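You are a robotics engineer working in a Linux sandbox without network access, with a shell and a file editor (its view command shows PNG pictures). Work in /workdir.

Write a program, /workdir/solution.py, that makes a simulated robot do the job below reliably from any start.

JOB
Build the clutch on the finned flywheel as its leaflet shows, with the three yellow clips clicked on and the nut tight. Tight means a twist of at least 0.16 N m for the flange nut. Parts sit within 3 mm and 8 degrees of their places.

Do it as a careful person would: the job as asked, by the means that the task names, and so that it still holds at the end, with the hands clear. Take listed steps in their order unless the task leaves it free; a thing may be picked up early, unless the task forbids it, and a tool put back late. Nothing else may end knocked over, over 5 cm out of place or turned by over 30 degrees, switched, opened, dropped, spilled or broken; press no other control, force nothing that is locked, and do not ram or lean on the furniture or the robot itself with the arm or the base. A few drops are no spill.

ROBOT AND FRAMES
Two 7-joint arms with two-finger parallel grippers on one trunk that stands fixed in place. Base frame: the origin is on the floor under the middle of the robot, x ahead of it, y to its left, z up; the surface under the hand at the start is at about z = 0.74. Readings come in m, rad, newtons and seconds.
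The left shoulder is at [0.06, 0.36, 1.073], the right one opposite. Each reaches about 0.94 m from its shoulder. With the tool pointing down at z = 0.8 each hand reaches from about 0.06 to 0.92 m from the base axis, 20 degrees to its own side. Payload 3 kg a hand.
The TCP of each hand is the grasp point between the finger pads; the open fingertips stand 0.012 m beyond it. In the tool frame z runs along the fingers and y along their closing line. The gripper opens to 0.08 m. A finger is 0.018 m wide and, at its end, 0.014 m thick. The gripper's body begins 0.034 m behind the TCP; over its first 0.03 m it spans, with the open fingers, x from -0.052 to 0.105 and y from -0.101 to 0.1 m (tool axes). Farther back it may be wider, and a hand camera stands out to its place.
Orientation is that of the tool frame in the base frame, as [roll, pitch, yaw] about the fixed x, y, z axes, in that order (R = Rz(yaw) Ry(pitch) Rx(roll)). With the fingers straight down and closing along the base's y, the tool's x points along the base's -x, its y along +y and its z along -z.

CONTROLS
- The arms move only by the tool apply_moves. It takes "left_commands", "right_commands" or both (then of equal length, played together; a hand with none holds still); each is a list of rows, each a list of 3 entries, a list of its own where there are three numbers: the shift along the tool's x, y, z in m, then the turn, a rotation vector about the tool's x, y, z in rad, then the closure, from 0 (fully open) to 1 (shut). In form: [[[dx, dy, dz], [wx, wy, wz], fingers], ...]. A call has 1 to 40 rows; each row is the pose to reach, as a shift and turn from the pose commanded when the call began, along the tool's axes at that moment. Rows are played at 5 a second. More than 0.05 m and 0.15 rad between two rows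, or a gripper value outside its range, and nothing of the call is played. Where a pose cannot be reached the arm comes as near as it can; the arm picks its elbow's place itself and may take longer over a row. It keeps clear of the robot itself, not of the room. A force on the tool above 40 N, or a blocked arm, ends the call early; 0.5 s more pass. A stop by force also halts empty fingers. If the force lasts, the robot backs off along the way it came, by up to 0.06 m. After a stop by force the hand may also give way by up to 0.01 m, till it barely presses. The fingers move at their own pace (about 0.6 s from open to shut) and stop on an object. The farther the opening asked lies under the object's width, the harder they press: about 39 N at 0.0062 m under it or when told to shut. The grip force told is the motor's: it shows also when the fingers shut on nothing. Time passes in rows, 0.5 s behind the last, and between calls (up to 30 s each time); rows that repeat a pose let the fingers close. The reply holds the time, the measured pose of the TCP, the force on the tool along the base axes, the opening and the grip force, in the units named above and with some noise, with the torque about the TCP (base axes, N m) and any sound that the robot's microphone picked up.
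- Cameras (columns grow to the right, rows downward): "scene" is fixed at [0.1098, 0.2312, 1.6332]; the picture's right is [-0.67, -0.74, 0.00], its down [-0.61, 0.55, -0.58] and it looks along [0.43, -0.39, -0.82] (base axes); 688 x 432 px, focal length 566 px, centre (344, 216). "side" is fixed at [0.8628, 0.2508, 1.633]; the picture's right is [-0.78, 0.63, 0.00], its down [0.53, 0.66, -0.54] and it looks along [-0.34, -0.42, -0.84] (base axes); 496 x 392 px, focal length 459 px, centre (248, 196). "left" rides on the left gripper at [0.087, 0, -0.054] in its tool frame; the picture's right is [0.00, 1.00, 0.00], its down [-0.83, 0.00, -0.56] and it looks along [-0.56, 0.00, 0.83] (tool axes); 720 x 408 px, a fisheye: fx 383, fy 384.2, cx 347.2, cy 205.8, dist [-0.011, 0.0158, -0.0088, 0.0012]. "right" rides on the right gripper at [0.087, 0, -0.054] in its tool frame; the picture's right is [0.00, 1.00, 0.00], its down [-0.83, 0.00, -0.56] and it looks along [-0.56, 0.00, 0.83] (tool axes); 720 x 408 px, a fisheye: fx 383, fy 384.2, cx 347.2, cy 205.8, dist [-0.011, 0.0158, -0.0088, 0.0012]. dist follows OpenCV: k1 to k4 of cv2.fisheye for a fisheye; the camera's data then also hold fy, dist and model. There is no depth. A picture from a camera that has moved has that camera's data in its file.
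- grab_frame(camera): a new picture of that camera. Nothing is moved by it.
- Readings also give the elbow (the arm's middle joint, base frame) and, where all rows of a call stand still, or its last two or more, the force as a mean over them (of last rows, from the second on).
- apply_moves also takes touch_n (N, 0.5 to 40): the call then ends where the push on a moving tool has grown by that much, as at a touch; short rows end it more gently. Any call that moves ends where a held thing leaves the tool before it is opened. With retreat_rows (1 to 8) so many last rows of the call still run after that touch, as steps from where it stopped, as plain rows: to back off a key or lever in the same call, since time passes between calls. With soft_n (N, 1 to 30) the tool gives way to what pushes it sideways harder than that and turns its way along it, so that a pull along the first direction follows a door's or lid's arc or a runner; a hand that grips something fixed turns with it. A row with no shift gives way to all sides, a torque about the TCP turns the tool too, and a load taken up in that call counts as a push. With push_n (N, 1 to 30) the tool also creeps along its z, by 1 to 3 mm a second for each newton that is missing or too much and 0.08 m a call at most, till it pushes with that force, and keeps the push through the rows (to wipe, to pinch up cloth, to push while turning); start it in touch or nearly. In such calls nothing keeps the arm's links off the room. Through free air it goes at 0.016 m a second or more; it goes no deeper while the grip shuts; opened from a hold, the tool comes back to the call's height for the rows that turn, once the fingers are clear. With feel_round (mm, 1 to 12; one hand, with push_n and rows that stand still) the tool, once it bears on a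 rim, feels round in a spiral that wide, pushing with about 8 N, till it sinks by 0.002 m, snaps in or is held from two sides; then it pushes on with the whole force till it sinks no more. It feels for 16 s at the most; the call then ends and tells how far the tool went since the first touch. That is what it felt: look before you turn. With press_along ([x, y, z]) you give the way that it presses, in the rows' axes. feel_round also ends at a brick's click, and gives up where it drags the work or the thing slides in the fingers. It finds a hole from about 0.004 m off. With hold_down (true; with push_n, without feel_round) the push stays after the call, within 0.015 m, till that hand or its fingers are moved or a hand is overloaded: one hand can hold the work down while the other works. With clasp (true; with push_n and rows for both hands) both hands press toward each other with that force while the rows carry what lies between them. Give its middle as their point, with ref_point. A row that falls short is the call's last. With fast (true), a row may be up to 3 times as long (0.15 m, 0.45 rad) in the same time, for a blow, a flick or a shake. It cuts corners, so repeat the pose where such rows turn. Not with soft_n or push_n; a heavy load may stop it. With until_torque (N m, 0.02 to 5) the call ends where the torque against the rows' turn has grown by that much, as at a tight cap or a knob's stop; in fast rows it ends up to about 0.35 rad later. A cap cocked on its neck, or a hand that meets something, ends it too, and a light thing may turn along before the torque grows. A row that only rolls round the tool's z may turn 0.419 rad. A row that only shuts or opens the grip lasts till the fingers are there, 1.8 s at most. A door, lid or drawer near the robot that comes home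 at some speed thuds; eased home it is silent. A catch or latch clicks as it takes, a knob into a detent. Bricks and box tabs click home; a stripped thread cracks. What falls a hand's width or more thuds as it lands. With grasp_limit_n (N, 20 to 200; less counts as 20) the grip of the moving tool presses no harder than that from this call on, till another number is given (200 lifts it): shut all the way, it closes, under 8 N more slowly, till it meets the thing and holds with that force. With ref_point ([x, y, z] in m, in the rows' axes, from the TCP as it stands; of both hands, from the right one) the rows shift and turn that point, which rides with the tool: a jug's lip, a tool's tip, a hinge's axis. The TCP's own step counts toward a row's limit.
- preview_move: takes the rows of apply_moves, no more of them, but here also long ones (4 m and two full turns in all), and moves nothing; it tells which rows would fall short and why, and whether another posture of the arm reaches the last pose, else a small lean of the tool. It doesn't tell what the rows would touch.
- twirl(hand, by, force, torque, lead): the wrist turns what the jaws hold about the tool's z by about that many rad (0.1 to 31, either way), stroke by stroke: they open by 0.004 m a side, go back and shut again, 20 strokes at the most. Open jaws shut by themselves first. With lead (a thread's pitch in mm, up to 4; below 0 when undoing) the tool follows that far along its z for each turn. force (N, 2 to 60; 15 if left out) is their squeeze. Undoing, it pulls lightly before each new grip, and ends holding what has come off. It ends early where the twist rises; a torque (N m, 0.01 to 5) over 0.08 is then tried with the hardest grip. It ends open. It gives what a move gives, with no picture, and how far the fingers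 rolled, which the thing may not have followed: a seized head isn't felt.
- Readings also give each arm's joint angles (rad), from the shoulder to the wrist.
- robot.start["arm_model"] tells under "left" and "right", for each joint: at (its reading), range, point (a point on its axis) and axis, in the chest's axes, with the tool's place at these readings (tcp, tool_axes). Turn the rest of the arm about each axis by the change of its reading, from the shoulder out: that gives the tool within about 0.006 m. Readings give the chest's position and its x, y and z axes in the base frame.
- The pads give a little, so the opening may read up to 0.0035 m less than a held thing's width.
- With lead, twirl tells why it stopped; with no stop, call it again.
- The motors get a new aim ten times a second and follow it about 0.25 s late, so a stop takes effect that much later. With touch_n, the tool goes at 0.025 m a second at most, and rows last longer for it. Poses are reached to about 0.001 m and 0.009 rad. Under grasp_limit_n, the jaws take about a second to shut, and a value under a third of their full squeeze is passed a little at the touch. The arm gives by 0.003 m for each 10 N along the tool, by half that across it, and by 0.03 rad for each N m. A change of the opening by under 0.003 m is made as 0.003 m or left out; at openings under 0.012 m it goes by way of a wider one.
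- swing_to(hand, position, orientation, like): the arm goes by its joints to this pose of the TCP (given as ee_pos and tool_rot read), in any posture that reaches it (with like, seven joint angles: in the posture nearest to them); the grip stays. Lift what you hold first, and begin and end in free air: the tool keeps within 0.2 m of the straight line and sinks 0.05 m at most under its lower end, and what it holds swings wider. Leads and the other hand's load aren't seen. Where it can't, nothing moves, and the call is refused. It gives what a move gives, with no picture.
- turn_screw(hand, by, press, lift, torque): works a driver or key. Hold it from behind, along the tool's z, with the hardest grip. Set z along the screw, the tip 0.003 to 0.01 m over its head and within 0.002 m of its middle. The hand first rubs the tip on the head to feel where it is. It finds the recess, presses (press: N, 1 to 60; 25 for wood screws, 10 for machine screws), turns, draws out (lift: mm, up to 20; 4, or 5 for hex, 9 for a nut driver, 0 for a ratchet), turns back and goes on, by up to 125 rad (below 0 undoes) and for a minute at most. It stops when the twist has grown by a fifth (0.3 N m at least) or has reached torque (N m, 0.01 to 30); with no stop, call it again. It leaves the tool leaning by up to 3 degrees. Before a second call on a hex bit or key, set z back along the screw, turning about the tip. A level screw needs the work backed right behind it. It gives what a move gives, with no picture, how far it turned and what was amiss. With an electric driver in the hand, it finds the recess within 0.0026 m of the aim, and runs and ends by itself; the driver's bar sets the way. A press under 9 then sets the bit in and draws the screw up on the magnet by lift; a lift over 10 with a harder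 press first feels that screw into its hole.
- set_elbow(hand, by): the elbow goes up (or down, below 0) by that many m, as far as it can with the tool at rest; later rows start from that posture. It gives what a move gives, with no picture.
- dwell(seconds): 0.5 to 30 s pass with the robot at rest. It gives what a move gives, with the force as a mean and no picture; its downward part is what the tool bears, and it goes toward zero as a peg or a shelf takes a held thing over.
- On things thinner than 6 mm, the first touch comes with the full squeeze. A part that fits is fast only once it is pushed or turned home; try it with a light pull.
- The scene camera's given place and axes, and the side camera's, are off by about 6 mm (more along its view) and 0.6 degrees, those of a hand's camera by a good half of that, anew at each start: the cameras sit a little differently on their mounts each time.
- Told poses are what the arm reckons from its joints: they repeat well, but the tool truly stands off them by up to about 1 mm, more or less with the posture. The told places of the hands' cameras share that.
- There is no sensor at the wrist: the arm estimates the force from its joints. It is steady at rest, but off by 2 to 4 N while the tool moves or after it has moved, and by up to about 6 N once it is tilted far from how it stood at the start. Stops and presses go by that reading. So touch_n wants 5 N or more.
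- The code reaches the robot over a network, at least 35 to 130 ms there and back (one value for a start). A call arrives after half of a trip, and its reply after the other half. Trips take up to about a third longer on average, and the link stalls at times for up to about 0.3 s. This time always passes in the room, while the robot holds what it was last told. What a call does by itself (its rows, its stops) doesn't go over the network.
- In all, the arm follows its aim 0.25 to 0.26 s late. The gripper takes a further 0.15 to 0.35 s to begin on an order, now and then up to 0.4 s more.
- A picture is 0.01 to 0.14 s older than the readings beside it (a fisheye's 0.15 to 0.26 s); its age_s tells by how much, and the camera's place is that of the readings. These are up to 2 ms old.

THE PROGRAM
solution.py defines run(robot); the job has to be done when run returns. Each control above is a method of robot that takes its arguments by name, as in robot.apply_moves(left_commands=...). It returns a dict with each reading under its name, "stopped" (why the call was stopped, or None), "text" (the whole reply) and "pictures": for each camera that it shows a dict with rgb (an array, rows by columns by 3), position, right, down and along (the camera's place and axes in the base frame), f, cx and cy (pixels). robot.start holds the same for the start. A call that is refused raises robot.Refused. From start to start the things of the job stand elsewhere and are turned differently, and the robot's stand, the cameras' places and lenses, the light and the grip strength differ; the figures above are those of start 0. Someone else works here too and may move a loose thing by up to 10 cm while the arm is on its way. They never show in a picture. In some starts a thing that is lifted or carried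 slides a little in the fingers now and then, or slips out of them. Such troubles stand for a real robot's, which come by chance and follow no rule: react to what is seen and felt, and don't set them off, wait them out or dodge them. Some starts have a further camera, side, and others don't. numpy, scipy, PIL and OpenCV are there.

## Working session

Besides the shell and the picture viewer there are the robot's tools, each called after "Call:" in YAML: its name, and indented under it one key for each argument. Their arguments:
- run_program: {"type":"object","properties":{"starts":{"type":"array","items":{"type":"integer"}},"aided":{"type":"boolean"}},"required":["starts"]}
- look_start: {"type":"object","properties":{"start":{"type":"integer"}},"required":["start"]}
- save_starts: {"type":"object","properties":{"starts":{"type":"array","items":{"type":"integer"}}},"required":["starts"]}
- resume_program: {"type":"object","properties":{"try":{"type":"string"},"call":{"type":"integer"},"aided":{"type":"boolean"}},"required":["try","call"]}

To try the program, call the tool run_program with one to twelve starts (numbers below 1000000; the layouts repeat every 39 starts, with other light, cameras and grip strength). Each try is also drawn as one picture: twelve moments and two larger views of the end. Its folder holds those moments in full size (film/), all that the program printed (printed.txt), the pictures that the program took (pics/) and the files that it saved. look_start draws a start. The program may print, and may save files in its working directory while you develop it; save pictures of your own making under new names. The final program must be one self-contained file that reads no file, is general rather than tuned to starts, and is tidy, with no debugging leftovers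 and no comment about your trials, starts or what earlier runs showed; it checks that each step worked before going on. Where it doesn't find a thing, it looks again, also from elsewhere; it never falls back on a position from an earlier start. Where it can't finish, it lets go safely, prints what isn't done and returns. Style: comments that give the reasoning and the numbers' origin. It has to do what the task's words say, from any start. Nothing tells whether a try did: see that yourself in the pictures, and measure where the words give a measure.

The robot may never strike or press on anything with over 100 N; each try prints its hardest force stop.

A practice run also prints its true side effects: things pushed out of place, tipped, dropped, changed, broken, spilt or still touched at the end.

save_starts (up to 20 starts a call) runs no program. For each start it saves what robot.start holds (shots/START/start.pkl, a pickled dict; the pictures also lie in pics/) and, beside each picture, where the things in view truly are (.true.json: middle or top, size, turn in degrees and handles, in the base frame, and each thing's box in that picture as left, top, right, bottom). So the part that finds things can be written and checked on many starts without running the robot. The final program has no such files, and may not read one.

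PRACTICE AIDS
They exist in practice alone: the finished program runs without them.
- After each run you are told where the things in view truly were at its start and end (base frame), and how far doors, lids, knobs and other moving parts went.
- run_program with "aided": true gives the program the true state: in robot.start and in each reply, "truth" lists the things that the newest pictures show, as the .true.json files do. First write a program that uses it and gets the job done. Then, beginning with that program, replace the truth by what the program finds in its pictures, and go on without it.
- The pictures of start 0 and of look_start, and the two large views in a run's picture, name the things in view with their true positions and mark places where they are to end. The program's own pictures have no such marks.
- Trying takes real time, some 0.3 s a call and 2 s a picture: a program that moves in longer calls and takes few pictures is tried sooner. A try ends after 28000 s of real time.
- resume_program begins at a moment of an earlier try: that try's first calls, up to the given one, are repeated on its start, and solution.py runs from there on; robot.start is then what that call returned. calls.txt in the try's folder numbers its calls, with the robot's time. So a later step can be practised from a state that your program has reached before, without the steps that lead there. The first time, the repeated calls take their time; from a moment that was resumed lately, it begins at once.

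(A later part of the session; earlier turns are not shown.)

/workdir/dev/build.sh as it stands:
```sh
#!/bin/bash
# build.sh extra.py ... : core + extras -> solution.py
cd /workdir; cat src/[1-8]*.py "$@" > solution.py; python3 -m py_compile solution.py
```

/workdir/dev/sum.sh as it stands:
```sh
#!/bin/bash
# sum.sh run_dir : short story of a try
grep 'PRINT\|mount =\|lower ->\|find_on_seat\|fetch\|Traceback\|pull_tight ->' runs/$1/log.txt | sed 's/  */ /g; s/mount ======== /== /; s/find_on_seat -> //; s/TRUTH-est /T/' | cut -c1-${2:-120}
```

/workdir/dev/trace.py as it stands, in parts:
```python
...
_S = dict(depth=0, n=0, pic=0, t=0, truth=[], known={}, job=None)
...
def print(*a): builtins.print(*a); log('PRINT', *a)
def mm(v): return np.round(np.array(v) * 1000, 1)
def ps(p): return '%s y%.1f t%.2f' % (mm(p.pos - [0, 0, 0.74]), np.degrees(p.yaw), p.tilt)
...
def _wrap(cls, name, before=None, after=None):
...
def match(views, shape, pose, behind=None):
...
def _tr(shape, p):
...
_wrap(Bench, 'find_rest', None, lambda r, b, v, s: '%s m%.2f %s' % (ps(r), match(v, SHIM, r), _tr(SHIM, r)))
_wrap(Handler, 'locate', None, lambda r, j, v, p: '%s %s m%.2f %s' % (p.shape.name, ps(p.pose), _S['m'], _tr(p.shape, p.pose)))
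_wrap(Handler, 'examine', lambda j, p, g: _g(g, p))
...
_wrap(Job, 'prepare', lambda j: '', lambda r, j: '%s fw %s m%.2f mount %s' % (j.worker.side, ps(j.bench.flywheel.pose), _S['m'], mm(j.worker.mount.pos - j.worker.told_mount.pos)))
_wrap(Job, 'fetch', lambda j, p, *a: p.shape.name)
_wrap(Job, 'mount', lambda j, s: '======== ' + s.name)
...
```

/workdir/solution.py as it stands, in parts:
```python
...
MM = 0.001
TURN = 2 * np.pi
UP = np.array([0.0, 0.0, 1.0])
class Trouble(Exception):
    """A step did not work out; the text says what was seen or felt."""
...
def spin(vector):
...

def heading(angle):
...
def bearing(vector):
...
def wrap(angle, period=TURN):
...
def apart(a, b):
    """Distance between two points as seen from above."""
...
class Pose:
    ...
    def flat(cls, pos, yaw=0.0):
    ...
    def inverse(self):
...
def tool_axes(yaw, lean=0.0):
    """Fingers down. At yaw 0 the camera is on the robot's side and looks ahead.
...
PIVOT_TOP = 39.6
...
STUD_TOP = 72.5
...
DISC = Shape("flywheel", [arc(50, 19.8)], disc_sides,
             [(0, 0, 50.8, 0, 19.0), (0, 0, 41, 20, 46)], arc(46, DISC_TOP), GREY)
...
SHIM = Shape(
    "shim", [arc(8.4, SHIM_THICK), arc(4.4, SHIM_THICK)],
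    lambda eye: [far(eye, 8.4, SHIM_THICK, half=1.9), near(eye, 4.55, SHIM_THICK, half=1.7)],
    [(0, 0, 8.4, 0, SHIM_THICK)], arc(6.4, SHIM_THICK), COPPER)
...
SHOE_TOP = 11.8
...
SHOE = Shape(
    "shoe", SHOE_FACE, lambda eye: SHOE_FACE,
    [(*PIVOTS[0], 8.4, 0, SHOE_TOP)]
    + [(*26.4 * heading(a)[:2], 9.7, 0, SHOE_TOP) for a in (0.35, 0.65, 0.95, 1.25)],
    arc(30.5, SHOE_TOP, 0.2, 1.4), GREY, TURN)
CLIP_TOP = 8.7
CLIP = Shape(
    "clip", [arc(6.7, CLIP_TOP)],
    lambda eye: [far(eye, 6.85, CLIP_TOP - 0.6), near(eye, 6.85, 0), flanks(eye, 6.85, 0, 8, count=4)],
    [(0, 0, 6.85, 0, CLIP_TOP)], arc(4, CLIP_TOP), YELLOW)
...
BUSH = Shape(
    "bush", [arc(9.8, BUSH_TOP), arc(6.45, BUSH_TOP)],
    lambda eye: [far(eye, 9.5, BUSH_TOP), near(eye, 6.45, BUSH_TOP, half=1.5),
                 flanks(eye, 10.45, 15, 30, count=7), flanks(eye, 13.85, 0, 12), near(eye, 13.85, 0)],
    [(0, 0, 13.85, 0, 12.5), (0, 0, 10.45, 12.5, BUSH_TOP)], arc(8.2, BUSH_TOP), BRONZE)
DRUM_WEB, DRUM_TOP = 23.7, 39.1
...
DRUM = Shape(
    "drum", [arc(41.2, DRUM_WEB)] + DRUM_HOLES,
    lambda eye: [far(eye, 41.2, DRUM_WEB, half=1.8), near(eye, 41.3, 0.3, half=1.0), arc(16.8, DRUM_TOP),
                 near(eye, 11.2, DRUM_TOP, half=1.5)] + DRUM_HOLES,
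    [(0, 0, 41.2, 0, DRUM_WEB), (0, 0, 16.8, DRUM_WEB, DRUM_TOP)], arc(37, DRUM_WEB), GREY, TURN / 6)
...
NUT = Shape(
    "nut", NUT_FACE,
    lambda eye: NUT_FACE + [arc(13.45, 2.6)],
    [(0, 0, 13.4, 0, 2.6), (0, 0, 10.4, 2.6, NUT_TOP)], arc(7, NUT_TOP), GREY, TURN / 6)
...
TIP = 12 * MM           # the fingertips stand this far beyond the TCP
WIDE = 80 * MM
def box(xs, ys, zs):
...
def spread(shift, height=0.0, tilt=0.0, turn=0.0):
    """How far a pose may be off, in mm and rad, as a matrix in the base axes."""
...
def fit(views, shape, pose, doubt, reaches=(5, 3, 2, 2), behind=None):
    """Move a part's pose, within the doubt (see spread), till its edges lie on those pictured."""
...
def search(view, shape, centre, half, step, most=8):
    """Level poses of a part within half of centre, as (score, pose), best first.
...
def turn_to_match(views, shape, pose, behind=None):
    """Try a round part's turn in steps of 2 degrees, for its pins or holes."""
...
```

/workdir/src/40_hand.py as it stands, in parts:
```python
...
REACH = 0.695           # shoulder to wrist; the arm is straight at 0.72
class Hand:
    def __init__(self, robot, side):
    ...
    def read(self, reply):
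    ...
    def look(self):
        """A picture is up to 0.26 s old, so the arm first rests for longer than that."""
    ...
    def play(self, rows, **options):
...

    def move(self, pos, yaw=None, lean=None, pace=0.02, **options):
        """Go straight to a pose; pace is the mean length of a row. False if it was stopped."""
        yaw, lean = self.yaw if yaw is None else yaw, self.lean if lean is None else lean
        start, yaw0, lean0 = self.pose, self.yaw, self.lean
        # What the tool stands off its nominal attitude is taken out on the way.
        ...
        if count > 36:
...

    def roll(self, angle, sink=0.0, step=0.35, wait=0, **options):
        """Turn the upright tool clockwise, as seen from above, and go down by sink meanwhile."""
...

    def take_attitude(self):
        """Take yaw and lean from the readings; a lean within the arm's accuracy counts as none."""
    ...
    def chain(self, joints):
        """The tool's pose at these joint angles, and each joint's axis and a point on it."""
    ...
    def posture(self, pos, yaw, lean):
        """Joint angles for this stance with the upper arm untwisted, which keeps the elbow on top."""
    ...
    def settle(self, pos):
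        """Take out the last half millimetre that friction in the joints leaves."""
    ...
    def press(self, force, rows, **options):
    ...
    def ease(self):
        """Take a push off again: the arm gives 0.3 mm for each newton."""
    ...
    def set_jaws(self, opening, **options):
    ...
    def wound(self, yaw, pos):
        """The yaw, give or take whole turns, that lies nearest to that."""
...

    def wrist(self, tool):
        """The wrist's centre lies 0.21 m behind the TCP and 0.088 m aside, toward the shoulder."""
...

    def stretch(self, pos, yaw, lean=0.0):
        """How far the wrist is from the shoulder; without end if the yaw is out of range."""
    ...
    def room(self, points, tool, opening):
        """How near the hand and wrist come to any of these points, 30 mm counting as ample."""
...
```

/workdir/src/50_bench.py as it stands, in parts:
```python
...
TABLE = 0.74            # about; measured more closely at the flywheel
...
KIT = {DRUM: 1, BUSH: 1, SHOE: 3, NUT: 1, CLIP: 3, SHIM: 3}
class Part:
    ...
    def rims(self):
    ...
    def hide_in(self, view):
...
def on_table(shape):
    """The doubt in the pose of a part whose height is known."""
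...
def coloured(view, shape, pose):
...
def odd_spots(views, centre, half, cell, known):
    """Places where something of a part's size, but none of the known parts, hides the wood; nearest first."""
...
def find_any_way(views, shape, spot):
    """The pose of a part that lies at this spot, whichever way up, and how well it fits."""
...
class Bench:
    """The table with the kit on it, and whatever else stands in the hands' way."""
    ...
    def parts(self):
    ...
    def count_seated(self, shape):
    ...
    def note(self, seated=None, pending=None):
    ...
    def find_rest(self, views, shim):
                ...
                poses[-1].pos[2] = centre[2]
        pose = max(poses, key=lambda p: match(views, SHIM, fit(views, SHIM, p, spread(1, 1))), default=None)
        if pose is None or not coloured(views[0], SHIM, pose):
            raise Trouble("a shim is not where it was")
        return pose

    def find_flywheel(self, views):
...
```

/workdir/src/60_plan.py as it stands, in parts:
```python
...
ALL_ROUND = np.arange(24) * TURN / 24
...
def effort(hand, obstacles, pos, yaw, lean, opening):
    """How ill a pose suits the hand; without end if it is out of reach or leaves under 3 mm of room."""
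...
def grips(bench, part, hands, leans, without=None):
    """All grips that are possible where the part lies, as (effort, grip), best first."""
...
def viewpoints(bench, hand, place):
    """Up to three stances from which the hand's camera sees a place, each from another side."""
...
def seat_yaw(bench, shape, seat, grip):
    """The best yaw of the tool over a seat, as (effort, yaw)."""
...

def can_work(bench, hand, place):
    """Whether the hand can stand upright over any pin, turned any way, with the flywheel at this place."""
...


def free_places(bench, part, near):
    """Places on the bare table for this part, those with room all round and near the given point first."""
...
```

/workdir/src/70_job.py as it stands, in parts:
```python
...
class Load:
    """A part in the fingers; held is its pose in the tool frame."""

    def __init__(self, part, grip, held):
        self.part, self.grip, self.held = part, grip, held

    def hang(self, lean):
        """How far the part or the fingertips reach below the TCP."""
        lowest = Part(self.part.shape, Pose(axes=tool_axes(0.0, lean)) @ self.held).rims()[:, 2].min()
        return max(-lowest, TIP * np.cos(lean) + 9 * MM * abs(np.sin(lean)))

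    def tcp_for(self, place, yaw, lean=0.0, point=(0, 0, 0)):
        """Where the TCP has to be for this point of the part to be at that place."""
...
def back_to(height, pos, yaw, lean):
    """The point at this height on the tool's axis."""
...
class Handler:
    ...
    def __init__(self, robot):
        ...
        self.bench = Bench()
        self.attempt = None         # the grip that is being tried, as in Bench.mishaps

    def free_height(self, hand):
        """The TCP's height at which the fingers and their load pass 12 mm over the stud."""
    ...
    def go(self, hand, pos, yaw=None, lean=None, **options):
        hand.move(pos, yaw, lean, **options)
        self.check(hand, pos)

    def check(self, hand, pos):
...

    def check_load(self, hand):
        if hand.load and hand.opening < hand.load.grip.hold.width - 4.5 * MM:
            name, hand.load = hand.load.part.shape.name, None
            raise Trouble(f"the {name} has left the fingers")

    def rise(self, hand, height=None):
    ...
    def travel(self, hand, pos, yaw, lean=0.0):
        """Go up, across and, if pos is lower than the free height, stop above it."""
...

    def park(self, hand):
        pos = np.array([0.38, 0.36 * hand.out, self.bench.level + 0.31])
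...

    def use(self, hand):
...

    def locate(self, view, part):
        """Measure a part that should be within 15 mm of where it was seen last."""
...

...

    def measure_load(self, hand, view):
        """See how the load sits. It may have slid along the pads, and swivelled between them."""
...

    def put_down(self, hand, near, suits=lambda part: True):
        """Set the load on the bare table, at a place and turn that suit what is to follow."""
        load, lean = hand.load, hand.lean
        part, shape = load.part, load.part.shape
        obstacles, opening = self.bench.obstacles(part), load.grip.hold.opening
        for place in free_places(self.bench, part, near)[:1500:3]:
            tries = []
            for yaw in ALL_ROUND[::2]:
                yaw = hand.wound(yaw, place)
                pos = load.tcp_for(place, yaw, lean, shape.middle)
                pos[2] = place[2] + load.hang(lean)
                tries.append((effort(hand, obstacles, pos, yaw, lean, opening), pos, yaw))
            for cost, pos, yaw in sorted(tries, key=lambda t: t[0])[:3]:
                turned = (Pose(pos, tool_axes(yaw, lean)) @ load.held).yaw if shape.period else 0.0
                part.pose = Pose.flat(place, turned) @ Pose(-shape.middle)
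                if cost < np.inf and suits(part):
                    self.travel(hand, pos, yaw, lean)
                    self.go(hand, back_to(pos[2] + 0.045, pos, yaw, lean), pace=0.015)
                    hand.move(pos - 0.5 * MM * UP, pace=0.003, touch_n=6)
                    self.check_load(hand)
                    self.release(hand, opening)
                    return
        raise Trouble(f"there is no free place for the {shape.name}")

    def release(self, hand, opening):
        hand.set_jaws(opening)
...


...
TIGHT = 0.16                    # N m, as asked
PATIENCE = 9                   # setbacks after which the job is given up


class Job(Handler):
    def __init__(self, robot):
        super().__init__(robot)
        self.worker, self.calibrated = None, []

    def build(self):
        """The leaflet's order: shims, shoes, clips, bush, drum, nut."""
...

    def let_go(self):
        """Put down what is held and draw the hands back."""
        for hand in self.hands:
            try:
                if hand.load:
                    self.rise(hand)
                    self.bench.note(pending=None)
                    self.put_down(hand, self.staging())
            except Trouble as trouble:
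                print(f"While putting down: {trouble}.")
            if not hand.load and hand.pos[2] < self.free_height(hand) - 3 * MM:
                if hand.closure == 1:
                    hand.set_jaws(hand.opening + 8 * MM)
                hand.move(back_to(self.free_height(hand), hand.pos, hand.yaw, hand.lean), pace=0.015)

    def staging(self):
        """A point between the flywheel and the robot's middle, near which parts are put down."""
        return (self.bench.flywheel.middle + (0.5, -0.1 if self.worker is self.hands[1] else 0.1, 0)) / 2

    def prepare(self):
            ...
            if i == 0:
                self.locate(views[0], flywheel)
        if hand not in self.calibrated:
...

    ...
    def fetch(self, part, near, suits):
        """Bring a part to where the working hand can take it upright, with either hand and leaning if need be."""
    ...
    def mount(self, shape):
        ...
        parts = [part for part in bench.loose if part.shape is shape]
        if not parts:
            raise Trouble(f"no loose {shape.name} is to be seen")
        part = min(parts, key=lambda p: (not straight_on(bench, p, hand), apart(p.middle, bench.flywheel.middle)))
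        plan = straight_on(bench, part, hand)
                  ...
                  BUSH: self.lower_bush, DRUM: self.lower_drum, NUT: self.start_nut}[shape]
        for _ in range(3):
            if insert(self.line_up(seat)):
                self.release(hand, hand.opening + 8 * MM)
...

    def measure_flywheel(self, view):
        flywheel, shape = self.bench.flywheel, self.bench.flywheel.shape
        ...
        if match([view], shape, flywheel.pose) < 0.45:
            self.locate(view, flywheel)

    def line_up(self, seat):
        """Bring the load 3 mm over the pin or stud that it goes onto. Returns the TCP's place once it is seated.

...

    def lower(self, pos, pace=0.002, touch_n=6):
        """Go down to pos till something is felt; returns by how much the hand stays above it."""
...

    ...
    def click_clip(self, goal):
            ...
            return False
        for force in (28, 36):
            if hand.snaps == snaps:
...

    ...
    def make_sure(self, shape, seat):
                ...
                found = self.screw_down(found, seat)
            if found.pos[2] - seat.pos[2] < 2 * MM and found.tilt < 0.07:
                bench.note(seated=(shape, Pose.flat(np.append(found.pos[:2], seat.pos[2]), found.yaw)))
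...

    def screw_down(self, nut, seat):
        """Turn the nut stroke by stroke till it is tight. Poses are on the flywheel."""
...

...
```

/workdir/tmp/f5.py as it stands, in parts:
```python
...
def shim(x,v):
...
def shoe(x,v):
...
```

```bash
cd /workdir && cp -r src tmp/src_ctx7 && python3 - <<'EOF'
import re
def sub(path, old, new, count=1):
    s = open(path).read()
    assert s.count(old) >= 1, (path, old[:60])
    open(path, 'w').write(s.replace(old, new, count))

# ---------------- hand
s = open('src/40_hand.py').read()
a = s.index('    def move(self, pos'); b = s.index('    def roll(self')
s = s[:a] + '''    def follow(self, stances, **options):
        """Pass through these stances (position, yaw, lean), one in each row. False if it was stopped."""
        for batch in (stances[i:i + 40] for i in range(0, len(stances), 40)):
            start = self.pose
            # What the tool stands off its nominal attitude is taken out on the way.
            slack = Rotation.from_matrix(tool_axes(self.yaw, self.lean).T @ start.axes).as_rotvec()
            turns = [start.axes.T @ tool_axes(yaw, lean) @ spin(left * slack)
                     for (_, yaw, lean), left in zip(batch, np.linspace(1, 0, len(batch) + 1)[1:])]
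            self.play([((stance[0] - start.pos) @ start.axes, Rotation.from_matrix(turn).as_rotvec())
                       for stance, turn in zip(batch, turns)], **options)
            _, self.yaw, self.lean = batch[-1]
            if self.stopped:
                self.take_attitude()
                return False
        return True

    def shares(self, length, yaw, lean, pace):
        """For each row of a move, the share of it that is then done. It eases in and out."""
        slack = Rotation.from_matrix(tool_axes(self.yaw, self.lean).T @ self.pose.axes).magnitude()
        angle = abs(yaw - self.yaw) + abs(lean - self.lean) + slack
        shares = np.linspace(0, 1, 1 + int(np.ceil(max(1, length / pace, angle / 0.11))))
        return shares - 0.3 * np.sin(TURN * shares) / TURN

    def move(self, pos, yaw=None, lean=None, pace=0.02, **options):
        """Go straight to a stance; pace is the mean length of a row. False if it was stopped."""
        start = self.pos, self.yaw, self.lean
        end = pos, self.yaw if yaw is None else yaw, self.lean if lean is None else lean
        return self.follow([[a + share * (b - a) for a, b in zip(start, end)]
                            for share in self.shares(np.linalg.norm(pos - self.pos), *end[1:], pace)[1:]], **options)

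''' + s[b:]
s = s.replace('''    def wrist(self, tool):''', '''    def reaches(self, pos, yaw, lean):
        """A slow but full test, for steep leans, at which the wrist's joints come to their stops."""
        return np.linalg.norm(self.chain(self.posture(pos, yaw, lean))[0].pos - pos) < 2 * MM

    def wrist(self, tool):''')
open('src/40_hand.py', 'w').write(s)

# ---------------- bench
sub('src/50_bench.py', '''        pose = max(poses, key=lambda p: match(views, SHIM, fit(views, SHIM, p, spread(1, 1))), default=None)
        if pose is None or not coloured(views[0], SHIM, pose):
            raise Trouble("a shim is not where it was")
        return pose
''', '''        return max(poses, key=lambda p: match(views, SHIM, fit(views, SHIM, p, spread(1, 1))), default=shim.pose)
''')

# ---------------- plan
sub('src/60_plan.py', '''def can_work(''', '''def low_way(bench, hand, pos, yaw, lean):
    """Stances that take the hand's load to above pos, 10 mm over what is in the way; None if there is no room.

    The way leads round the flywheel. A part that slips then falls a short way, and beside the work.
    """
    load, shape = hand.load, hand.load.part.shape
    track = np.linspace(hand.pos, pos, 400) * (1, 1, 0)
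    if load.part is not bench.flywheel:
        off = track - bench.flywheel.middle * (1, 1, 0)
        radii = np.linalg.norm(off, axis=1)
        track += off * np.maximum(min(radii[0], radii[-1], beside_flywheel(shape)) / radii - 1, 0)[:, None]
    lengths = np.append(0, np.cumsum(np.linalg.norm(np.diff(track, axis=0), axis=1)))
    shares = hand.shares(lengths[-1], yaw, lean, 0.02)
    points = np.array([np.interp(shares * lengths[-1], lengths, column) for column in track.T]).T
    stances = list(zip(points, hand.yaw + shares * (yaw - hand.yaw), hand.lean + shares * (lean - hand.lean)))
    obstacles = bench.obstacles(load.part)
    enough = min([8 * MM] + [hand.room(bench.fixtures, tool, hand.opening) - MM
                             for tool in (hand.pose, Pose(pos, tool_axes(yaw, lean)))])
    for point, *attitude in stances:
        axes = tool_axes(*attitude)
        near = np.linalg.norm((obstacles - point - axes @ load.held(shape.middle))[:, :2], axis=1) < shape.radius + 0.015
        point[2] = obstacles[near, 2].max(initial=bench.level) + 0.01 + load.hang(attitude[1])
        while hand.room(obstacles, Pose(point, axes), hand.opening) < enough and point[2] < bench.level + 0.2:
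            point[2] += 5 * MM
        if point[2] >= bench.level + 0.2 or hand.stretch(point, *attitude) > REACH + 5 * MM or enough < 2 * MM:
            return None
    # Each row also clears what its neighbours have to. There is no dip on the way, and no climb of over 15 mm a row.
    heights = ndimage.maximum_filter1d(points[:, 2], 3)
    heights = np.minimum(np.maximum.accumulate(heights), np.maximum.accumulate(heights[::-1])[::-1])
    heights[[0, -1]] = np.maximum(heights[[0, -1]], (hand.pos[2], pos[2]))
    rows = np.arange(len(heights))
    points[:, 2] = (heights - 0.015 * abs(rows - rows[:, None])).max(axis=1)
    return stances


def beside_flywheel(shape):
    """The distance from the flywheel's middle at which a part would fall 10 mm clear of it."""
    return DISC.radius + shape.radius + 0.01


def can_work(''')

# ---------------- job
p = 'src/70_job.py'
sub(p, '''    def __init__(self, part, grip, held):
        self.part, self.grip, self.held = part, grip, held

    def hang(self, lean):
        """How far the part or the fingertips reach below the TCP."""
        lowest = Part(self.part.shape, Pose(axes=tool_axes(0.0, lean)) @ self.held).rims()[:, 2].min()
        return max(-lowest, TIP * np.cos(lean) + 9 * MM * abs(np.sin(lean)))
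''', '''    def __init__(self, part, grip, held):
        self.part, self.grip, self.held, self.width = part, grip, held, grip.hand.opening

    def hang(self, lean):
        """How far the part, the fingertips, or (with 3 mm to spare) the gripper's body reach below the TCP."""
        points = np.vstack([Part(self.part.shape, self.held).rims(), box((-9, 9), (0,), (12,)), box((-55,), (0,), (-32,))])
        return -(points @ tool_axes(0.0, lean)[2]).min()
''')
sub(p, '''        hand.move(pos, yaw, lean, **options)
        self.check(hand, pos)
''', '''        # After a push the hand stands off the pose that it was sent to, which a second move takes out.
        if hand.move(pos, yaw, lean, **options) and np.linalg.norm(hand.pos - pos) > 3 * MM:
            hand.move(pos, **options)
        self.check(hand, pos)
''')
sub(p, 'hand.opening < hand.load.grip.hold.width - 4.5 * MM', 'hand.opening < hand.load.width - 3.5 * MM')
sub(p, '''    def park(self, hand):''', '''    def carry(self, hand, pos, yaw, lean=0.0):
        """Take the load to above pos on the low way. False, with no move made, if there is none."""
        way = low_way(self.bench, hand, pos, yaw, lean)
        if way:
            if way[0][0][2] > hand.pos[2] + 2 * MM:
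                self.go(hand, way[0][0], pace=0.012)
            hand.follow(way[1:])
            self.check(hand, way[-1][0])
        return bool(way)

    def park(self, hand):''')
s = open(p).read()
a = s.index('    def locate(self'); b = s.index('    def measure_load(')
s = s[:a] + '''    def locate(self, view, part, least=0.5):
        """Measure an upright part that should be within 15 mm of where it was seen last. False if it is not there."""
        shape, starts = part.shape, [part.pose]
        for _, pose in search(view, shape, part.middle, 0.015, max(0.4 * MM, shape.radius / 70), 2):
            if part is self.bench.flywheel:
                pose = turn_to_match([view], shape, pose)
            elif shape.period:
                pose = Pose.flat(pose.pos, part.yaw + wrap(pose.yaw - part.yaw, shape.period))
            starts.append(pose if shape.period else Pose(pose.pos, part.pose.axes))
        pose = max((fit([view], shape, start, on_table(shape)) for start in starts), key=lambda p: match([view], shape, p))
        if match([view], shape, pose) < least or not coloured(view, shape, pose):
            return False
        part.pose = pose
        return True

    def locate_flywheel(self, view):
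        if not self.locate(view, self.bench.flywheel):
            raise Trouble("the flywheel is not where it was")

    def study(self, part):
        """Picture the place of a part from three sides, and find it near there, whichever way up. False if it is not."""
        bench, shape = self.bench, part.shape
        place = np.append(part.middle[:2], bench.level)
        hand = max(self.hands, key=lambda h: len(viewpoints(bench, h, place)) - apart(h.shoulder, place))
        self.use(hand)
        hand.set_jaws(WIDE)
        views, others = [], [other for other in bench.parts() if other not in (part, bench.rack)]
        for stance in viewpoints(bench, hand, place):
            self.travel(hand, *stance)
            views.append(hand.look())
            for other in others:
                other.hide_in(views[-1])
        spots = odd_spots(views, place, 0.07, MM, others)[:2] or [place]
        pose, merit = max((find_any_way(views, shape, spot) for spot in spots), key=lambda found: found[1])
        if merit > 0.6:
            part.pose = pose
            if not part.fallen and abs(pose.pos[2] - bench.level) < 2 * MM:
                part.pose = fit(views, shape, Pose.flat(np.append(pose.pos[:2], bench.level), part.yaw), on_table(shape))
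        return merit > 0.6

    def examine(self, part, grip):
        """Hover over a part as for this grip, and measure it and its neighbours."""
        hand = grip.hand
        if grip.hold.rights:
            return          # a fallen part has just been studied
        self.use(hand)
        self.attempt = (hand, *grip.stance(part)[:2])
        self.travel(hand, *grip.stance(part))
        view = hand.look()
        for other in self.bench.loose:
            if other is not part and apart(other.middle, part.middle) < 0.09:
                pose = fit([view], other.shape, other.pose, on_table(other.shape), (10, 6, 3, 2))
                if match([view], other.shape, pose) > 0.7:
                    other.pose = pose
        if part is self.bench.flywheel:
            self.locate_flywheel(view)
        # An upright part shows 80 % of its edges or more, a shoe on its back still 60 %.
        elif not self.locate(view, part, 0.7) and not self.study(part):
            raise Trouble(f"the {part.shape.name} is not where it was")

    def take(self, part, grip):
        """Grip a part, lift it by 15 mm and see how it sits."""
        hand, shape, hold = grip.hand, part.shape, grip.hold
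        self.use(hand)
        hand.set_jaws(hold.opening)
        pos, yaw, lean = grip.stance(part)
        self.attempt = (hand, pos, yaw)
        if apart(back_to(hand.pos[2], pos, yaw, lean), hand.pos) > 0.01 or abs(yaw - hand.yaw) + abs(lean - hand.lean) > 0.1:
            self.travel(hand, pos, yaw, lean)
        # The last picture is taken with the fingertips still 12 mm or more above the part.
        low = max(part.rims()[:, 2].max() + 0.012 + TIP, pos[2] + 0.03)
        self.go(hand, back_to(low, pos, yaw, lean), yaw, lean)
        view = hand.look()
        part.pose = fit([view], shape, part.pose, on_table(shape))
        if match([view], shape, part.pose) < 0.4:
            raise Trouble(f"the {shape.name} is not where it was")
        pos, yaw, lean = grip.stance(part)
        self.go(hand, back_to(low - 0.008, pos, yaw, lean), yaw, lean)
        if hold.feel:
            self.go(hand, back_to(pos[2] + 3 * MM, pos, yaw, lean), pace=0.004, touch_n=8)
            if hand.move(pos - 4 * MM * UP, pace=0.0006, touch_n=5):
                raise Trouble(f"the fingertips did not touch down beside the {shape.name}")
        else:
            self.go(hand, pos, pace=0.004, touch_n=8)
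        hand.set_jaws(0.0)
        # The pads give by up to 3.5 mm. On a fallen part they may miss its flange, which is 8 mm wider than the rest.
        if not -(10 if hold.rights else 4) * MM < hand.opening - hold.width < 2 * MM:
            raise Trouble(f"the jaws closed to {hand.opening / MM:.1f} mm on the {shape.name}")
        held = hand.pose.inverse() @ part.pose
        held.pos[1] -= (hand.pose.inverse()(Pose.flat(part.pose.pos, part.yaw)(hold.point)))[1]   # the jaws centre it
        hand.load, self.attempt = Load(part, grip, held), None
        self.go(hand, back_to(hand.pos[2] + 0.015, hand.pos, hand.yaw, lean), pace=0.005)
        self.measure_load(hand, hand.look())

''' + s[b:]
a = s.index('    def put_down(self'); b = s.index('    def release(')
s = s[:a] + '''    def put_down(self, hand, near, suits=lambda part: True):
        """Set the load on the bare table, at a place and turn that suit what is to follow."""
        load, lean = hand.load, hand.load.grip.last_lean
        part, shape = load.part, load.part.shape
        obstacles, opening, hang = self.bench.obstacles(part), load.grip.hold.opening, load.hang(lean)
        for place in free_places(self.bench, part, near)[:1500:3]:
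            tries = []
            for yaw in ALL_ROUND[::2]:
                yaw = hand.wound(yaw, place)
                pos = np.append(load.tcp_for(place, yaw, lean, shape.middle)[:2], place[2] + hang)
                tries.append((effort(hand, obstacles, pos, yaw, lean, opening), pos, yaw))
            for cost, pos, yaw in sorted(tries, key=lambda t: t[0])[:3]:
                turned = (Pose(pos, tool_axes(yaw, lean)) @ load.held).yaw if shape.period else 0.0
                part.pose = Pose.flat(place, turned) @ Pose(-shape.middle)
                if cost < np.inf and suits(part) and hand.reaches(pos, yaw, lean):
                    if not self.carry(hand, pos, yaw, lean):
                        self.travel(hand, pos, yaw, lean)
                        self.go(hand, back_to(pos[2] + 0.02, pos, yaw, lean), pace=0.015)
                    hand.move(pos - 0.5 * MM * UP, pace=0.003, touch_n=6)
                    self.check_load(hand)
                    self.release(hand, opening)
                    return
        raise Trouble(f"there is no free place for the {shape.name}")

''' + s[b:]
a = s.index('    def let_go(self'); b = s.index('    def staging(')
s = s[:a] + '''    def let_go(self):
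        """Put down what is held and draw the hands back."""
        for hand in self.hands:
            for _ in range(2):
                try:
                    if hand.load:
                        self.bench.note(pending=None)
                        self.put_down(hand, self.staging())
                except Trouble as trouble:
                    print(f"While putting down: {trouble}.")
            if hand.load:       # then it is set on whatever is below it
                hand.move(np.append(hand.pos[:2], self.bench.level + TIP), pace=0.005, touch_n=6)
                hand.load = None
            if hand.closure == 1:
                hand.set_jaws(hand.opening + 8 * MM)
            if hand.pos[2] < self.free_height(hand) - 3 * MM:
                hand.move(back_to(self.free_height(hand), hand.pos, hand.yaw, hand.lean), pace=0.015)

''' + s[b:]
s = s.replace("self.locate(views[0], flywheel)", "self.locate_flywheel(views[0])").replace("            self.locate(view, flywheel)\n", "            self.locate_flywheel(view)\n")
s = s.replace('''        if not parts:
            raise Trouble(f"no loose {shape.name} is to be seen")
''', '''        if len(parts) + bench.count_seated(shape) < KIT[shape]:
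            return self.recover(shape)
''')
s = s.replace('''        for _ in range(3):
            if insert(self.line_up(seat)):''', '''        self.bring_over(seat)
        for _ in range(3):
            if insert(self.line_up(seat)):''')
s = s.replace('''    def measure_flywheel(self, view):''', '''    def recover(self, shape):
        """Look for a part that is missing. If it is not on the table, it must have fallen onto the flywheel."""
        bench = self.bench
        for spot in sorted(bench.spots, key=lambda spot: apart(spot, self.last_held))[:3]:
            part = Part(shape, Pose(spot - shape.middle))
            if self.study(part):
                bench.spots = [other for other in bench.spots if other is not spot]
                return bench.loose.append(part)
        self.tip_flywheel()
        raise Trouble(f"a {shape.name} was not to be seen on the table")

    def tip_flywheel(self):
        """Tip it over its rim, so that what lies loose on it slides off. Seated parts stay on their pins."""
        bench, hand, flywheel = self.bench, self.worker, self.bench.flywheel
        obstacles = bench.obstacles(flywheel)

        def stance(grip, lean):
            pos, yaw, _ = grip.stance(flywheel)
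            rim = flywheel.middle + DISC.radius * heading(yaw)
            return rim + tool_axes(yaw, lean) @ tool_axes(yaw).T @ (pos - rim), yaw, lean

        def rate(cost, grip):
            # What slides off lands 25 mm beyond the rim. It gets by best where no pivot pin stands.
            pos, yaw, lean = stance(grip, SLOPE)
            landing = flywheel.middle + (DISC.radius + 0.025) * heading(yaw)
            if not hand.reaches(pos, yaw, lean) or np.linalg.norm(bench.bare - landing, axis=1).min() > 0.02:
                return np.inf
            return (cost + effort(hand, obstacles, pos, yaw, lean, 0.012) + abs(wrap(yaw - flywheel.yaw - 1.7, TURN / 3))
                    + 100 * max(0.04 - np.linalg.norm((obstacles - landing)[:, :2], axis=1).min(), 0)
                    + sum(2 + 2 * np.cos(yaw - earlier) for earlier in self.tipped))

        cost, grip = min(((rate(*pair), pair[1]) for pair in grips(bench, flywheel, [hand], [0.0])),
                         key=lambda pair: pair[0], default=(np.inf, None))
        if cost == np.inf:
            return self.fetch(flywheel, self.staging(), self.suits_flywheel)
        self.take(flywheel, grip)
        self.tipped.append(hand.yaw)
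        self.go(hand, *stance(grip, 0.0), pace=0.005)
        for leans in (np.linspace(0, SLOPE, 11), np.linspace(SLOPE, 0, 16)):
            hand.follow([stance(grip, lean) for lean in leans])
            self.check(hand, stance(grip, leans[-1])[0])
        self.release(hand, grip.hold.opening)

    def measure_flywheel(self, view):''')
a = s.index('    def line_up(self'); b = s.index('    def lower(self')
s = s[:a] + '''    def aim(self, seat):
        """The TCP's place with the load on its seat, its place with the load 3 mm over the pin or stud, and the yaw."""
        load, target = self.worker.load, self.bench.flywheel.pose @ seat
        shape = load.part.shape
        yaw = seat_yaw(self.bench, shape, seat, load.grip)[1]
        if shape is SHOE:
            yaw += wrap(target.yaw - (Pose(axes=tool_axes(yaw)) @ load.held).yaw)
        goal = load.tcp_for(target.pos, yaw)
        top = PIVOT_TOP if shape in (SHIM, SHOE, CLIP) else STUD_TOP
        return goal, np.append(goal[:2], self.bench.level + (top + 3) * MM + load.hang(0.0)), yaw

    def bring_over(self, seat):
        """Carry the load to beside the flywheel, see there whether it has slid, and go straight in to above its seat."""
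        bench, hand = self.bench, self.worker
        shape, centre = hand.load.part.shape, bench.flywheel.middle
        middle = (bench.flywheel.pose @ seat)(shape.middle)
        outward = heading(bearing((middle if shape in (SHIM, SHOE, CLIP) else hand.pos) - centre))
        _, above, yaw = self.aim(seat)
        if self.carry(hand, above + (beside_flywheel(shape) - apart(middle, centre)) * outward + 2 * MM * UP, yaw):
            self.measure_load(hand, hand.look())
            _, above, yaw = self.aim(seat)
            self.rise(hand, above[2] + 4 * MM)
        else:
            self.rise(hand)
        bench.pending = (shape, seat)       # should it slip out from here on, it may well land on its seat
        if hand.pos[2] < self.free_height(hand) - 3 * MM or apart(hand.pos, above) < 0.12 and abs(yaw - hand.yaw) < 0.2:
            self.go(hand, np.append(above[:2], hand.pos[2]), yaw, pace=0.012)
        else:
            self.travel(hand, above, yaw)

    def line_up(self, seat):
        """Bring the load exactly over the pin or stud that it goes onto. Returns the TCP's place once it is seated.

        Part and flywheel are measured in the same picture, so that what is left of the camera's error cancels.
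        """
        hand = self.worker
        self.rise(hand, self.aim(seat)[1][2])
        for _ in range(4):
            view = hand.look()
            self.measure_load(hand, view)
            self.measure_flywheel(view)
            goal, above, yaw = self.aim(seat)
            low = hand.pos[2] < above[2] + 6 * MM
            if low and apart(goal, hand.pos) < 0.4 * MM and abs(yaw - hand.yaw) < 0.012:
                break
            if not low or apart(goal, hand.pos) > 1.5 * MM or abs(yaw - hand.yaw) > 0.008:
                self.go(hand, np.append(goal[:2], max(hand.pos[2], above[2])), yaw)
            if not low:
                self.go(hand, above, pace=0.005, touch_n=8)
            hand.settle(above)
        return goal

''' + s[b:]
s = s.replace("for force in (28, 36):", "for force in (27, 30):")
s = s.replace('''PATIENCE = 9                   # setbacks after which the job is given up
''', '''SLOPE = -0.9                    # the lean at which a loose part slides, even at a friction of 1
PATIENCE = 12                   # setbacks after which the job is given up
''')
s = s.replace('''        self.worker, self.calibrated = None, []
''', '''        self.worker, self.calibrated = None, []
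        self.tipped = []            # the yaws toward which the flywheel has been tipped
''')
s = s.replace('''        self.attempt = None         # the grip that is being tried, as in Bench.mishaps
''', '''        self.attempt = None         # the grip that is being tried, as in Bench.mishaps
        self.last_held = np.array([0.6, 0.0, TABLE])      # where a hand last had a part
''')
s = s.replace('''    def check_load(self, hand):
''', '''    def check_load(self, hand):
        if hand.load:
            self.last_held = hand.pos
''')
a = s.index('            if found.pos[2] - seat.pos[2] < 2 * MM and'); b = s.index('    def screw_down(')
s = s[:a] + '''            # A shim that hangs on its pin is taken down by the shoe.
            if shape is SHIM or found.pos[2] - seat.pos[2] < 2 * MM and found.tilt < 0.07:
                bench.note(seated=(shape, Pose.flat(np.append(found.pos[:2], seat.pos[2]), found.yaw)))
                return True
            self.push_home(shape, found)
        raise Trouble(f"the {shape.name} does not go home")

    def push_home(self, shape, found):
        """Push with the fingertips on a part that stands proud of its seat."""
        bench, hand = self.bench, self.worker
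        # Where the fingertips go, and how far apart: on the drum's web and the bush's shoulder, else shut on top.
        point, opening = {DRUM: ((0, 0, DRUM_WEB), 40), BUSH: ((0, 0, 12.5), 23), CLIP: ((0, 0, CLIP_TOP), 0),
                          SHOE: ((*27 * heading(0.55)[:2], SHOE_TOP), 0), NUT: ((0, 0, 2.6), 22)}[shape]
        tips = (bench.flywheel.pose @ found)(np.array(point) * MM)
        yaw = bearing(bench.flywheel.middle - tips) if shape in (CLIP, SHOE) else hand.yaw + np.pi / 2
        hand.set_jaws(opening * MM)
        self.travel(hand, tips, hand.wound(yaw, tips))
        self.lower(tips + TIP * UP, 0.004)
        hand.press(28 if shape in (CLIP, DRUM) else 15, 14)
        hand.ease()
        self.release(hand, 30 * MM + opening * MM)

''' + s[b:]
open(p, 'w').write(s)

t = open('dev/trace.py').read()
t = t.replace("lambda r, j, v, p: '%s %s m%.2f %s' % (p.shape.name, ps(p.pose), _S['m'], _tr(p.shape, p.pose)))", "lambda r, j, v, p, *a: '%s %s %s m%.2f %s' % (r, p.shape.name, ps(p.pose), _S['m'], _tr(p.shape, p.pose)))")
t = t.replace("_wrap(Job, 'fetch'", """_wrap(Handler, 'study', lambda j, p: '%s %s' % (p.shape.name, ps(p.pose)), lambda r, j, p: '%s %s m%.2f %s' % (r, ps(p.pose), _S['m'], _tr(p.shape, p.pose)))
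_wrap(Handler, 'carry', None, lambda r, *a: r)
_wrap(Job, 'recover', lambda j, s: '%s spots %s' % (s.name, [mm(x[:2]).round().tolist() for x in j.bench.spots]))
_wrap(Job, 'tip_flywheel', lambda j: '')
_wrap(Job, 'push_home', lambda j, s, f: s.name)
_wrap(Job, 'fetch'""")
open('dev/trace.py', 'w').write(t)
EOF
sed -i "s/\\\\|fetch\\\\|/\\\\|fetch\\\\|study ->\\\\|recover\\\\|tip_fly\\\\|push_home\\\\|carry -> False\\\\|/" dev/sum.sh; cat dev/sum.sh; dev/build.sh dev/trace.py; python3 -m pyflakes solution.py 2>&1 | head
```

```text
#!/bin/bash
# sum.sh run_dir : short story of a try
grep 'PRINT\|mount =\|lower ->\|find_on_seat\|fetch\|study ->\|recover\|tip_fly\|push_home\|carry -> False\|Traceback\|pull_tight ->' runs/$1/log.txt | sed 's/  */ /g; s/mount ======== /== /; s/find_on_seat -> //; s/TRUTH-est /T/' | cut -c1-${2:-120}
python3.13: No module named pyflakes
```

```bash
cd /workdir && python3 - <<'EOF'
p = 'src/70_job.py'
s = open(p).read()
a = s.index("        if self.carry(hand, above + (beside"); b = s.index('    def line_up(')
s = s[:a] + '''        beside = self.carry(hand, above + (beside_flywheel(shape) - apart(middle, centre)) * outward + 2 * MM * UP, yaw)
        bench.pending = (shape, seat)       # should it slip out from here on, it may well land on its seat
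        if beside:
            self.measure_load(hand, hand.look())
            _, above, yaw = self.aim(seat)
            self.rise(hand, above[2] + 4 * MM)
            self.go(hand, np.append(above[:2], hand.pos[2]), yaw, pace=0.012)
        else:
            self.travel(hand, above, yaw)

''' + s[b:]
s = s.replace("if shape is SHIM or found.pos[2]", "if shape in (SHIM, NUT) or found.pos[2]")
s = s.replace('''        point, opening = {DRUM: ((0, 0, DRUM_WEB), 40), BUSH: ((0, 0, 12.5), 23), CLIP: ((0, 0, CLIP_TOP), 0),
                          SHOE: ((*27 * heading(0.55)[:2], SHOE_TOP), 0), NUT: ((0, 0, 2.6), 22)}[shape]''',
'''        point, opening = {DRUM: ((0, 0, DRUM_WEB), 40), BUSH: ((0, 0, 12.5), 23), CLIP: ((0, 0, CLIP_TOP), 0),
                          SHOE: ((*27 * heading(0.7)[:2], SHOE_TOP), 0)}[shape]''')
open(p, 'w').write(s)
EOF
dev/build.sh dev/trace.py
```

```text
(no output)
```

Call:
run_program:
  starts: [39,46,48,40]
  aided: true

```text
start 39: the program ran to its end; ended at 757 s after 572 calls; force stops 1, the hardest at 40 N; side effects: none; picture: runs/034_start39/film.png
truly, at the start (base frame, m): finned flywheel middle [0.431, -0.136, 0.776], turned -100.0 degrees; copper shim middle [0.595, 0.086, 0.756], turned -90.0 degrees; clutch shoe middle [0.564, -0.233, 0.746], turned -167.0 degrees; copper shim middle [0.591, 0.052, 0.751], turned -98.0 degrees; clutch shoe middle [0.666, -0.112, 0.746], turned 10.0 degrees; copper shim middle [0.594, 0.011, 0.747], turned -93.0 degrees; clutch shoe middle [0.465, 0.036, 0.746], turned -29.0 degrees; bronze bush middle [0.549, -0.317, 0.756], turned -179.0 degrees; clutch drum middle [0.708, -0.421, 0.76], turned -175.0 degrees; pivot clip middle [0.721, -0.231, 0.744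], turned 33.0 degrees; pivot clip middle [0.783, -0.221, 0.744], turned 154.0 degrees; pivot clip middle [0.535, -0.073, 0.744], turned 118.0 degrees; flange nut middle [0.691, -0.046, 0.747], turned 120.0 degrees; air chamber middle [0.76, 0.32, 0.777], turned -90.0 degrees; valve cap middle [0.595, 0.281, 0.751], turned -90.0 degrees; inlet strainer middle [0.68, 0.32, 0.766], turned -90.0 degrees
truly, at the end (base frame, m): finned flywheel middle [0.435, -0.136, 0.776], turned -110.0 degrees; copper shim middle [0.415, -0.152, 0.761], turned -51.0 degrees; clutch shoe middle [0.418, -0.121, 0.768], turned 100.0 degrees; copper shim middle [0.458, -0.144, 0.761], turned 157.0 degrees; clutch shoe middle [0.456, -0.129, 0.768], turned -19.0 degrees; copper shim middle [0.43, -0.111, 0.761], turned 79.0 degrees; clutch shoe middle [0.43, -0.158, 0.768], turned -140.0 degrees; bronze bush middle [0.435, -0.136, 0.786], turned -158.0 degrees; clutch drum middle [0.435, -0.136, 0.782], turned -83.0 degrees; pivot clip middle [0.415, -0.152, 0.778], turned 58.0 degrees; pivot clip middle [0.459, -0.144, 0.778], turned -44.0 degrees; pivot clip middle [0.43, -0.111, 0.778], turned -155.0 degrees; flange nut middle [0.435, -0.136, 0.809], turned -97.0 degrees; valve cap middle [0.595, 0.353, 0.751], turned -90.0 degrees; valve cap middle [0.595, 0.425, 0.751], turned -90.0 degrees; valve cap middle [0.595, 0.281, 0.751], turned -90.0 degrees
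Setback 1: the shim has left the fingers.
The clutch is built.

start 46: the program ran to its end; ended at 849 s after 676 calls; force stops 0; side effects: none; picture: runs/034_start46/film.png
truly, at the start (base frame, m): finned flywheel middle [0.633, -0.13, 0.776], turned 68.0 degrees; copper shim middle [0.595, 0.086, 0.756], turned -90.0 degrees; clutch shoe middle [0.744, -0.19, 0.746], turned 17.0 degrees; copper shim middle [0.595, 0.04, 0.756], turned -90.0 degrees; clutch shoe middle [0.718, 0.03, 0.746], turned 56.0 degrees; copper shim middle [0.601, 0.009, 0.747], turned -87.0 degrees; clutch shoe middle [0.613, 0.123, 0.746], turned -139.0 degrees; bronze bush middle [0.533, -0.113, 0.756], turned 19.0 degrees; clutch drum middle [0.691, -0.358, 0.76], turned -113.0 degrees; pivot clip middle [0.629, -0.237, 0.744], turned 54.0 degrees; pivot clip middle [0.454, -0.258, 0.744], turned 152.0 degrees; pivot clip middle [0.55, -0.277, 0.744], turned -138.0 degrees; flange nut middle [0.48, -0.002, 0.747], turned -44.0 degrees; valve cap middle [0.595, 0.281, 0.751], turned -90.0 degrees; valve cap middle [0.595, 0.353, 0.751], turned -90.0 degrees; inlet strainer middle [0.68, 0.32, 0.766], turned -90.0 degrees
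truly, at the end (base frame, m): finned flywheel middle [0.646, -0.127, 0.776], turned 44.0 degrees; copper shim middle [0.639, -0.151, 0.761], turned -84.0 degrees; clutch shoe middle [0.655, -0.148, 0.768], turned -106.0 degrees; copper shim middle [0.629, -0.109, 0.761], turned -135.0 degrees; clutch shoe middle [0.66, -0.109, 0.768], turned 15.0 degrees; copper shim middle [0.671, -0.121, 0.761], turned -8.0 degrees; clutch shoe middle [0.624, -0.124, 0.768], turned 135.0 degrees; bronze bush middle [0.647, -0.127, 0.786], turned 13.0 degrees; clutch drum middle [0.647, -0.127, 0.782], turned -122.0 degrees; pivot clip middle [0.671, -0.12, 0.778], turned 175.0 degrees; pivot clip middle [0.64, -0.151, 0.778], turned -148.0 degrees; pivot clip middle [0.629, -0.109, 0.778], turned 158.0 degrees; flange nut middle [0.646, -0.127, 0.809], turned 60.0 degrees; valve cap middle [0.595, 0.353, 0.751], turned -90.0 degrees; valve cap middle [0.595, 0.425, 0.751], turned -90.0 degrees; valve cap middle [0.595, 0.281, 0.751], turned -90.0 degrees
Setback 1: the shim has left the fingers.
Setback 2: the shim has left the fingers.
The clutch is built.

start 48: the program ran to its end; ended at 819 s after 618 calls; force stops 0; side effects: none; picture: runs/034_start48/film.png
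truly, at the start (base frame, m): finned flywheel middle [0.784, -0.006, 0.776], turned 155.0 degrees; copper shim middle [0.645, 0.086, 0.756], turned -90.0 degrees; clutch shoe middle [0.501, -0.026, 0.746], turned -177.0 degrees; copper shim middle [0.645, 0.04, 0.756], turned -90.0 degrees; clutch shoe middle [0.714, 0.198, 0.746], turned 178.0 degrees; copper shim middle [0.645, -0.006, 0.756], turned -90.0 degrees; clutch shoe middle [0.575, 0.118, 0.746], turned -118.0 degrees; bronze bush middle [0.751, -0.313, 0.756], turned -3.0 degrees; clutch drum middle [0.6, -0.371, 0.76], turned -106.0 degrees; pivot clip middle [0.81, -0.298, 0.744], turned 117.0 degrees; pivot clip middle [0.63, -0.157, 0.744], turned 58.0 degrees; pivot clip middle [0.514, -0.25, 0.744], turned -86.0 degrees; flange nut middle [0.629, -0.104, 0.747], turned 101.0 degrees; valve cap middle [0.645, 0.281, 0.751], turned -90.0 degrees; inlet strainer middle [0.73, 0.32, 0.766], turned -90.0 degrees; valve cap middle [0.645, 0.353, 0.751], turned -90.0 degrees
truly, at the end (base frame, m): finned flywheel middle [0.739, -0.056, 0.776], turned 136.0 degrees; copper shim middle [0.722, -0.074, 0.761], turned -43.0 degrees; clutch shoe middle [0.721, -0.042, 0.768], turned 107.0 degrees; copper shim middle [0.732, -0.031, 0.761], turned -164.0 degrees; clutch shoe middle [0.76, -0.046, 0.768], turned -14.0 degrees; copper shim middle [0.764, -0.062, 0.761], turned 77.0 degrees; clutch shoe middle [0.737, -0.078, 0.768], turned -133.0 degrees; bronze bush middle [0.74, -0.055, 0.786], turned -7.0 degrees; clutch drum middle [0.74, -0.056, 0.782], turned -108.0 degrees; pivot clip middle [0.732, -0.031, 0.778], turned 42.0 degrees; pivot clip middle [0.764, -0.062, 0.778], turned 147.0 degrees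; pivot clip middle [0.722, -0.074, 0.778], turned -26.0 degrees; flange nut middle [0.739, -0.056, 0.809], turned -121.0 degrees; valve cap middle [0.645, 0.353, 0.751], turned -90.0 degrees; valve cap middle [0.645, 0.425, 0.751], turned -90.0 degrees; valve cap middle [0.645, 0.281, 0.751], turned -90.0 degrees
The clutch is built.

start 40: the program ran to its end; ended at 1514 s after 1352 calls; force stops 0; side effects: none; picture: runs/034_start40/film.png
truly, at the start (base frame, m): finned flywheel middle [0.654, -0.105, 0.776], turned -93.0 degrees; copper shim middle [0.595, 0.086, 0.756], turned -90.0 degrees; clutch shoe middle [0.747, 0.217, 0.746], turned 99.0 degrees; copper shim middle [0.595, 0.055, 0.747], turned -96.0 degrees; clutch shoe middle [0.511, 0.212, 0.746], turned -80.0 degrees; copper shim middle [0.595, -0.006, 0.756], turned -90.0 degrees; clutch shoe middle [0.659, 0.135, 0.746], turned 180.0 degrees; bronze bush middle [0.722, 0.05, 0.756], turned 17.0 degrees; clutch drum middle [0.472, -0.265, 0.76], turned -170.0 degrees; pivot clip middle [0.767, -0.072, 0.744], turned -21.0 degrees; pivot clip middle [0.598, -0.218, 0.744], turned -59.0 degrees; pivot clip middle [0.527, -0.176, 0.744], turned -166.0 degrees; flange nut middle [0.774, -0.212, 0.747], turned 44.0 degrees; valve cap middle [0.595, 0.281, 0.751], turned -90.0 degrees; valve cap middle [0.595, 0.353, 0.751], turned -90.0 degrees; inlet strainer middle [0.68, 0.32, 0.766], turned -90.0 degrees
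truly, at the end (base frame, m): finned flywheel middle [0.581, -0.13, 0.776], turned -90.0 degrees; copper shim middle [0.606, -0.129, 0.761], turned 90.0 degrees; clutch shoe middle [0.598, -0.116, 0.768], turned 0.0 degrees; copper shim middle [0.568, -0.152, 0.761], turned -141.0 degrees; clutch shoe middle [0.584, -0.152, 0.768], turned -121.0 degrees; copper shim middle [0.568, -0.108, 0.761], turned 29.0 degrees; clutch shoe middle [0.56, -0.121, 0.768], turned 120.0 degrees; bronze bush middle [0.722, 0.05, 0.756], turned 17.0 degrees; clutch drum middle [0.472, -0.265, 0.76], turned -170.0 degrees; pivot clip middle [0.767, -0.072, 0.744], turned -21.0 degrees; pivot clip middle [0.479, -0.109, 0.745], turned -88.0 degrees; pivot clip middle [0.568, -0.107, 0.778], turned 106.0 degrees; flange nut middle [0.774, -0.212, 0.747], turned 44.0 degrees; valve cap middle [0.595, 0.353, 0.751], turned -90.0 degrees; valve cap middle [0.595, 0.425, 0.751], turned -90.0 degrees; valve cap middle [0.595, 0.281, 0.751], turned -90.0 degrees
Setback 1: the flywheel is not where it was.
Setback 2: the clip would not go on.
Setback 3: the clip would not go on.
Setback 4: the clip would not go on.
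Setback 5: the clip would not go on.
Setback 6: the clip would not go on.
Setback 7: the clip would not go on.
Setback 8: the clip would not go on.
Setback 9: the clip would not go on.
Setback 10: the clip would not go on.
Setback 11: the clip would not go on.
Setback 12: the clip would not go on.
Given up, as the clip would not go on. Not done: 2 x clip, 1 x bush, 1 x drum, 1 x nut.
```

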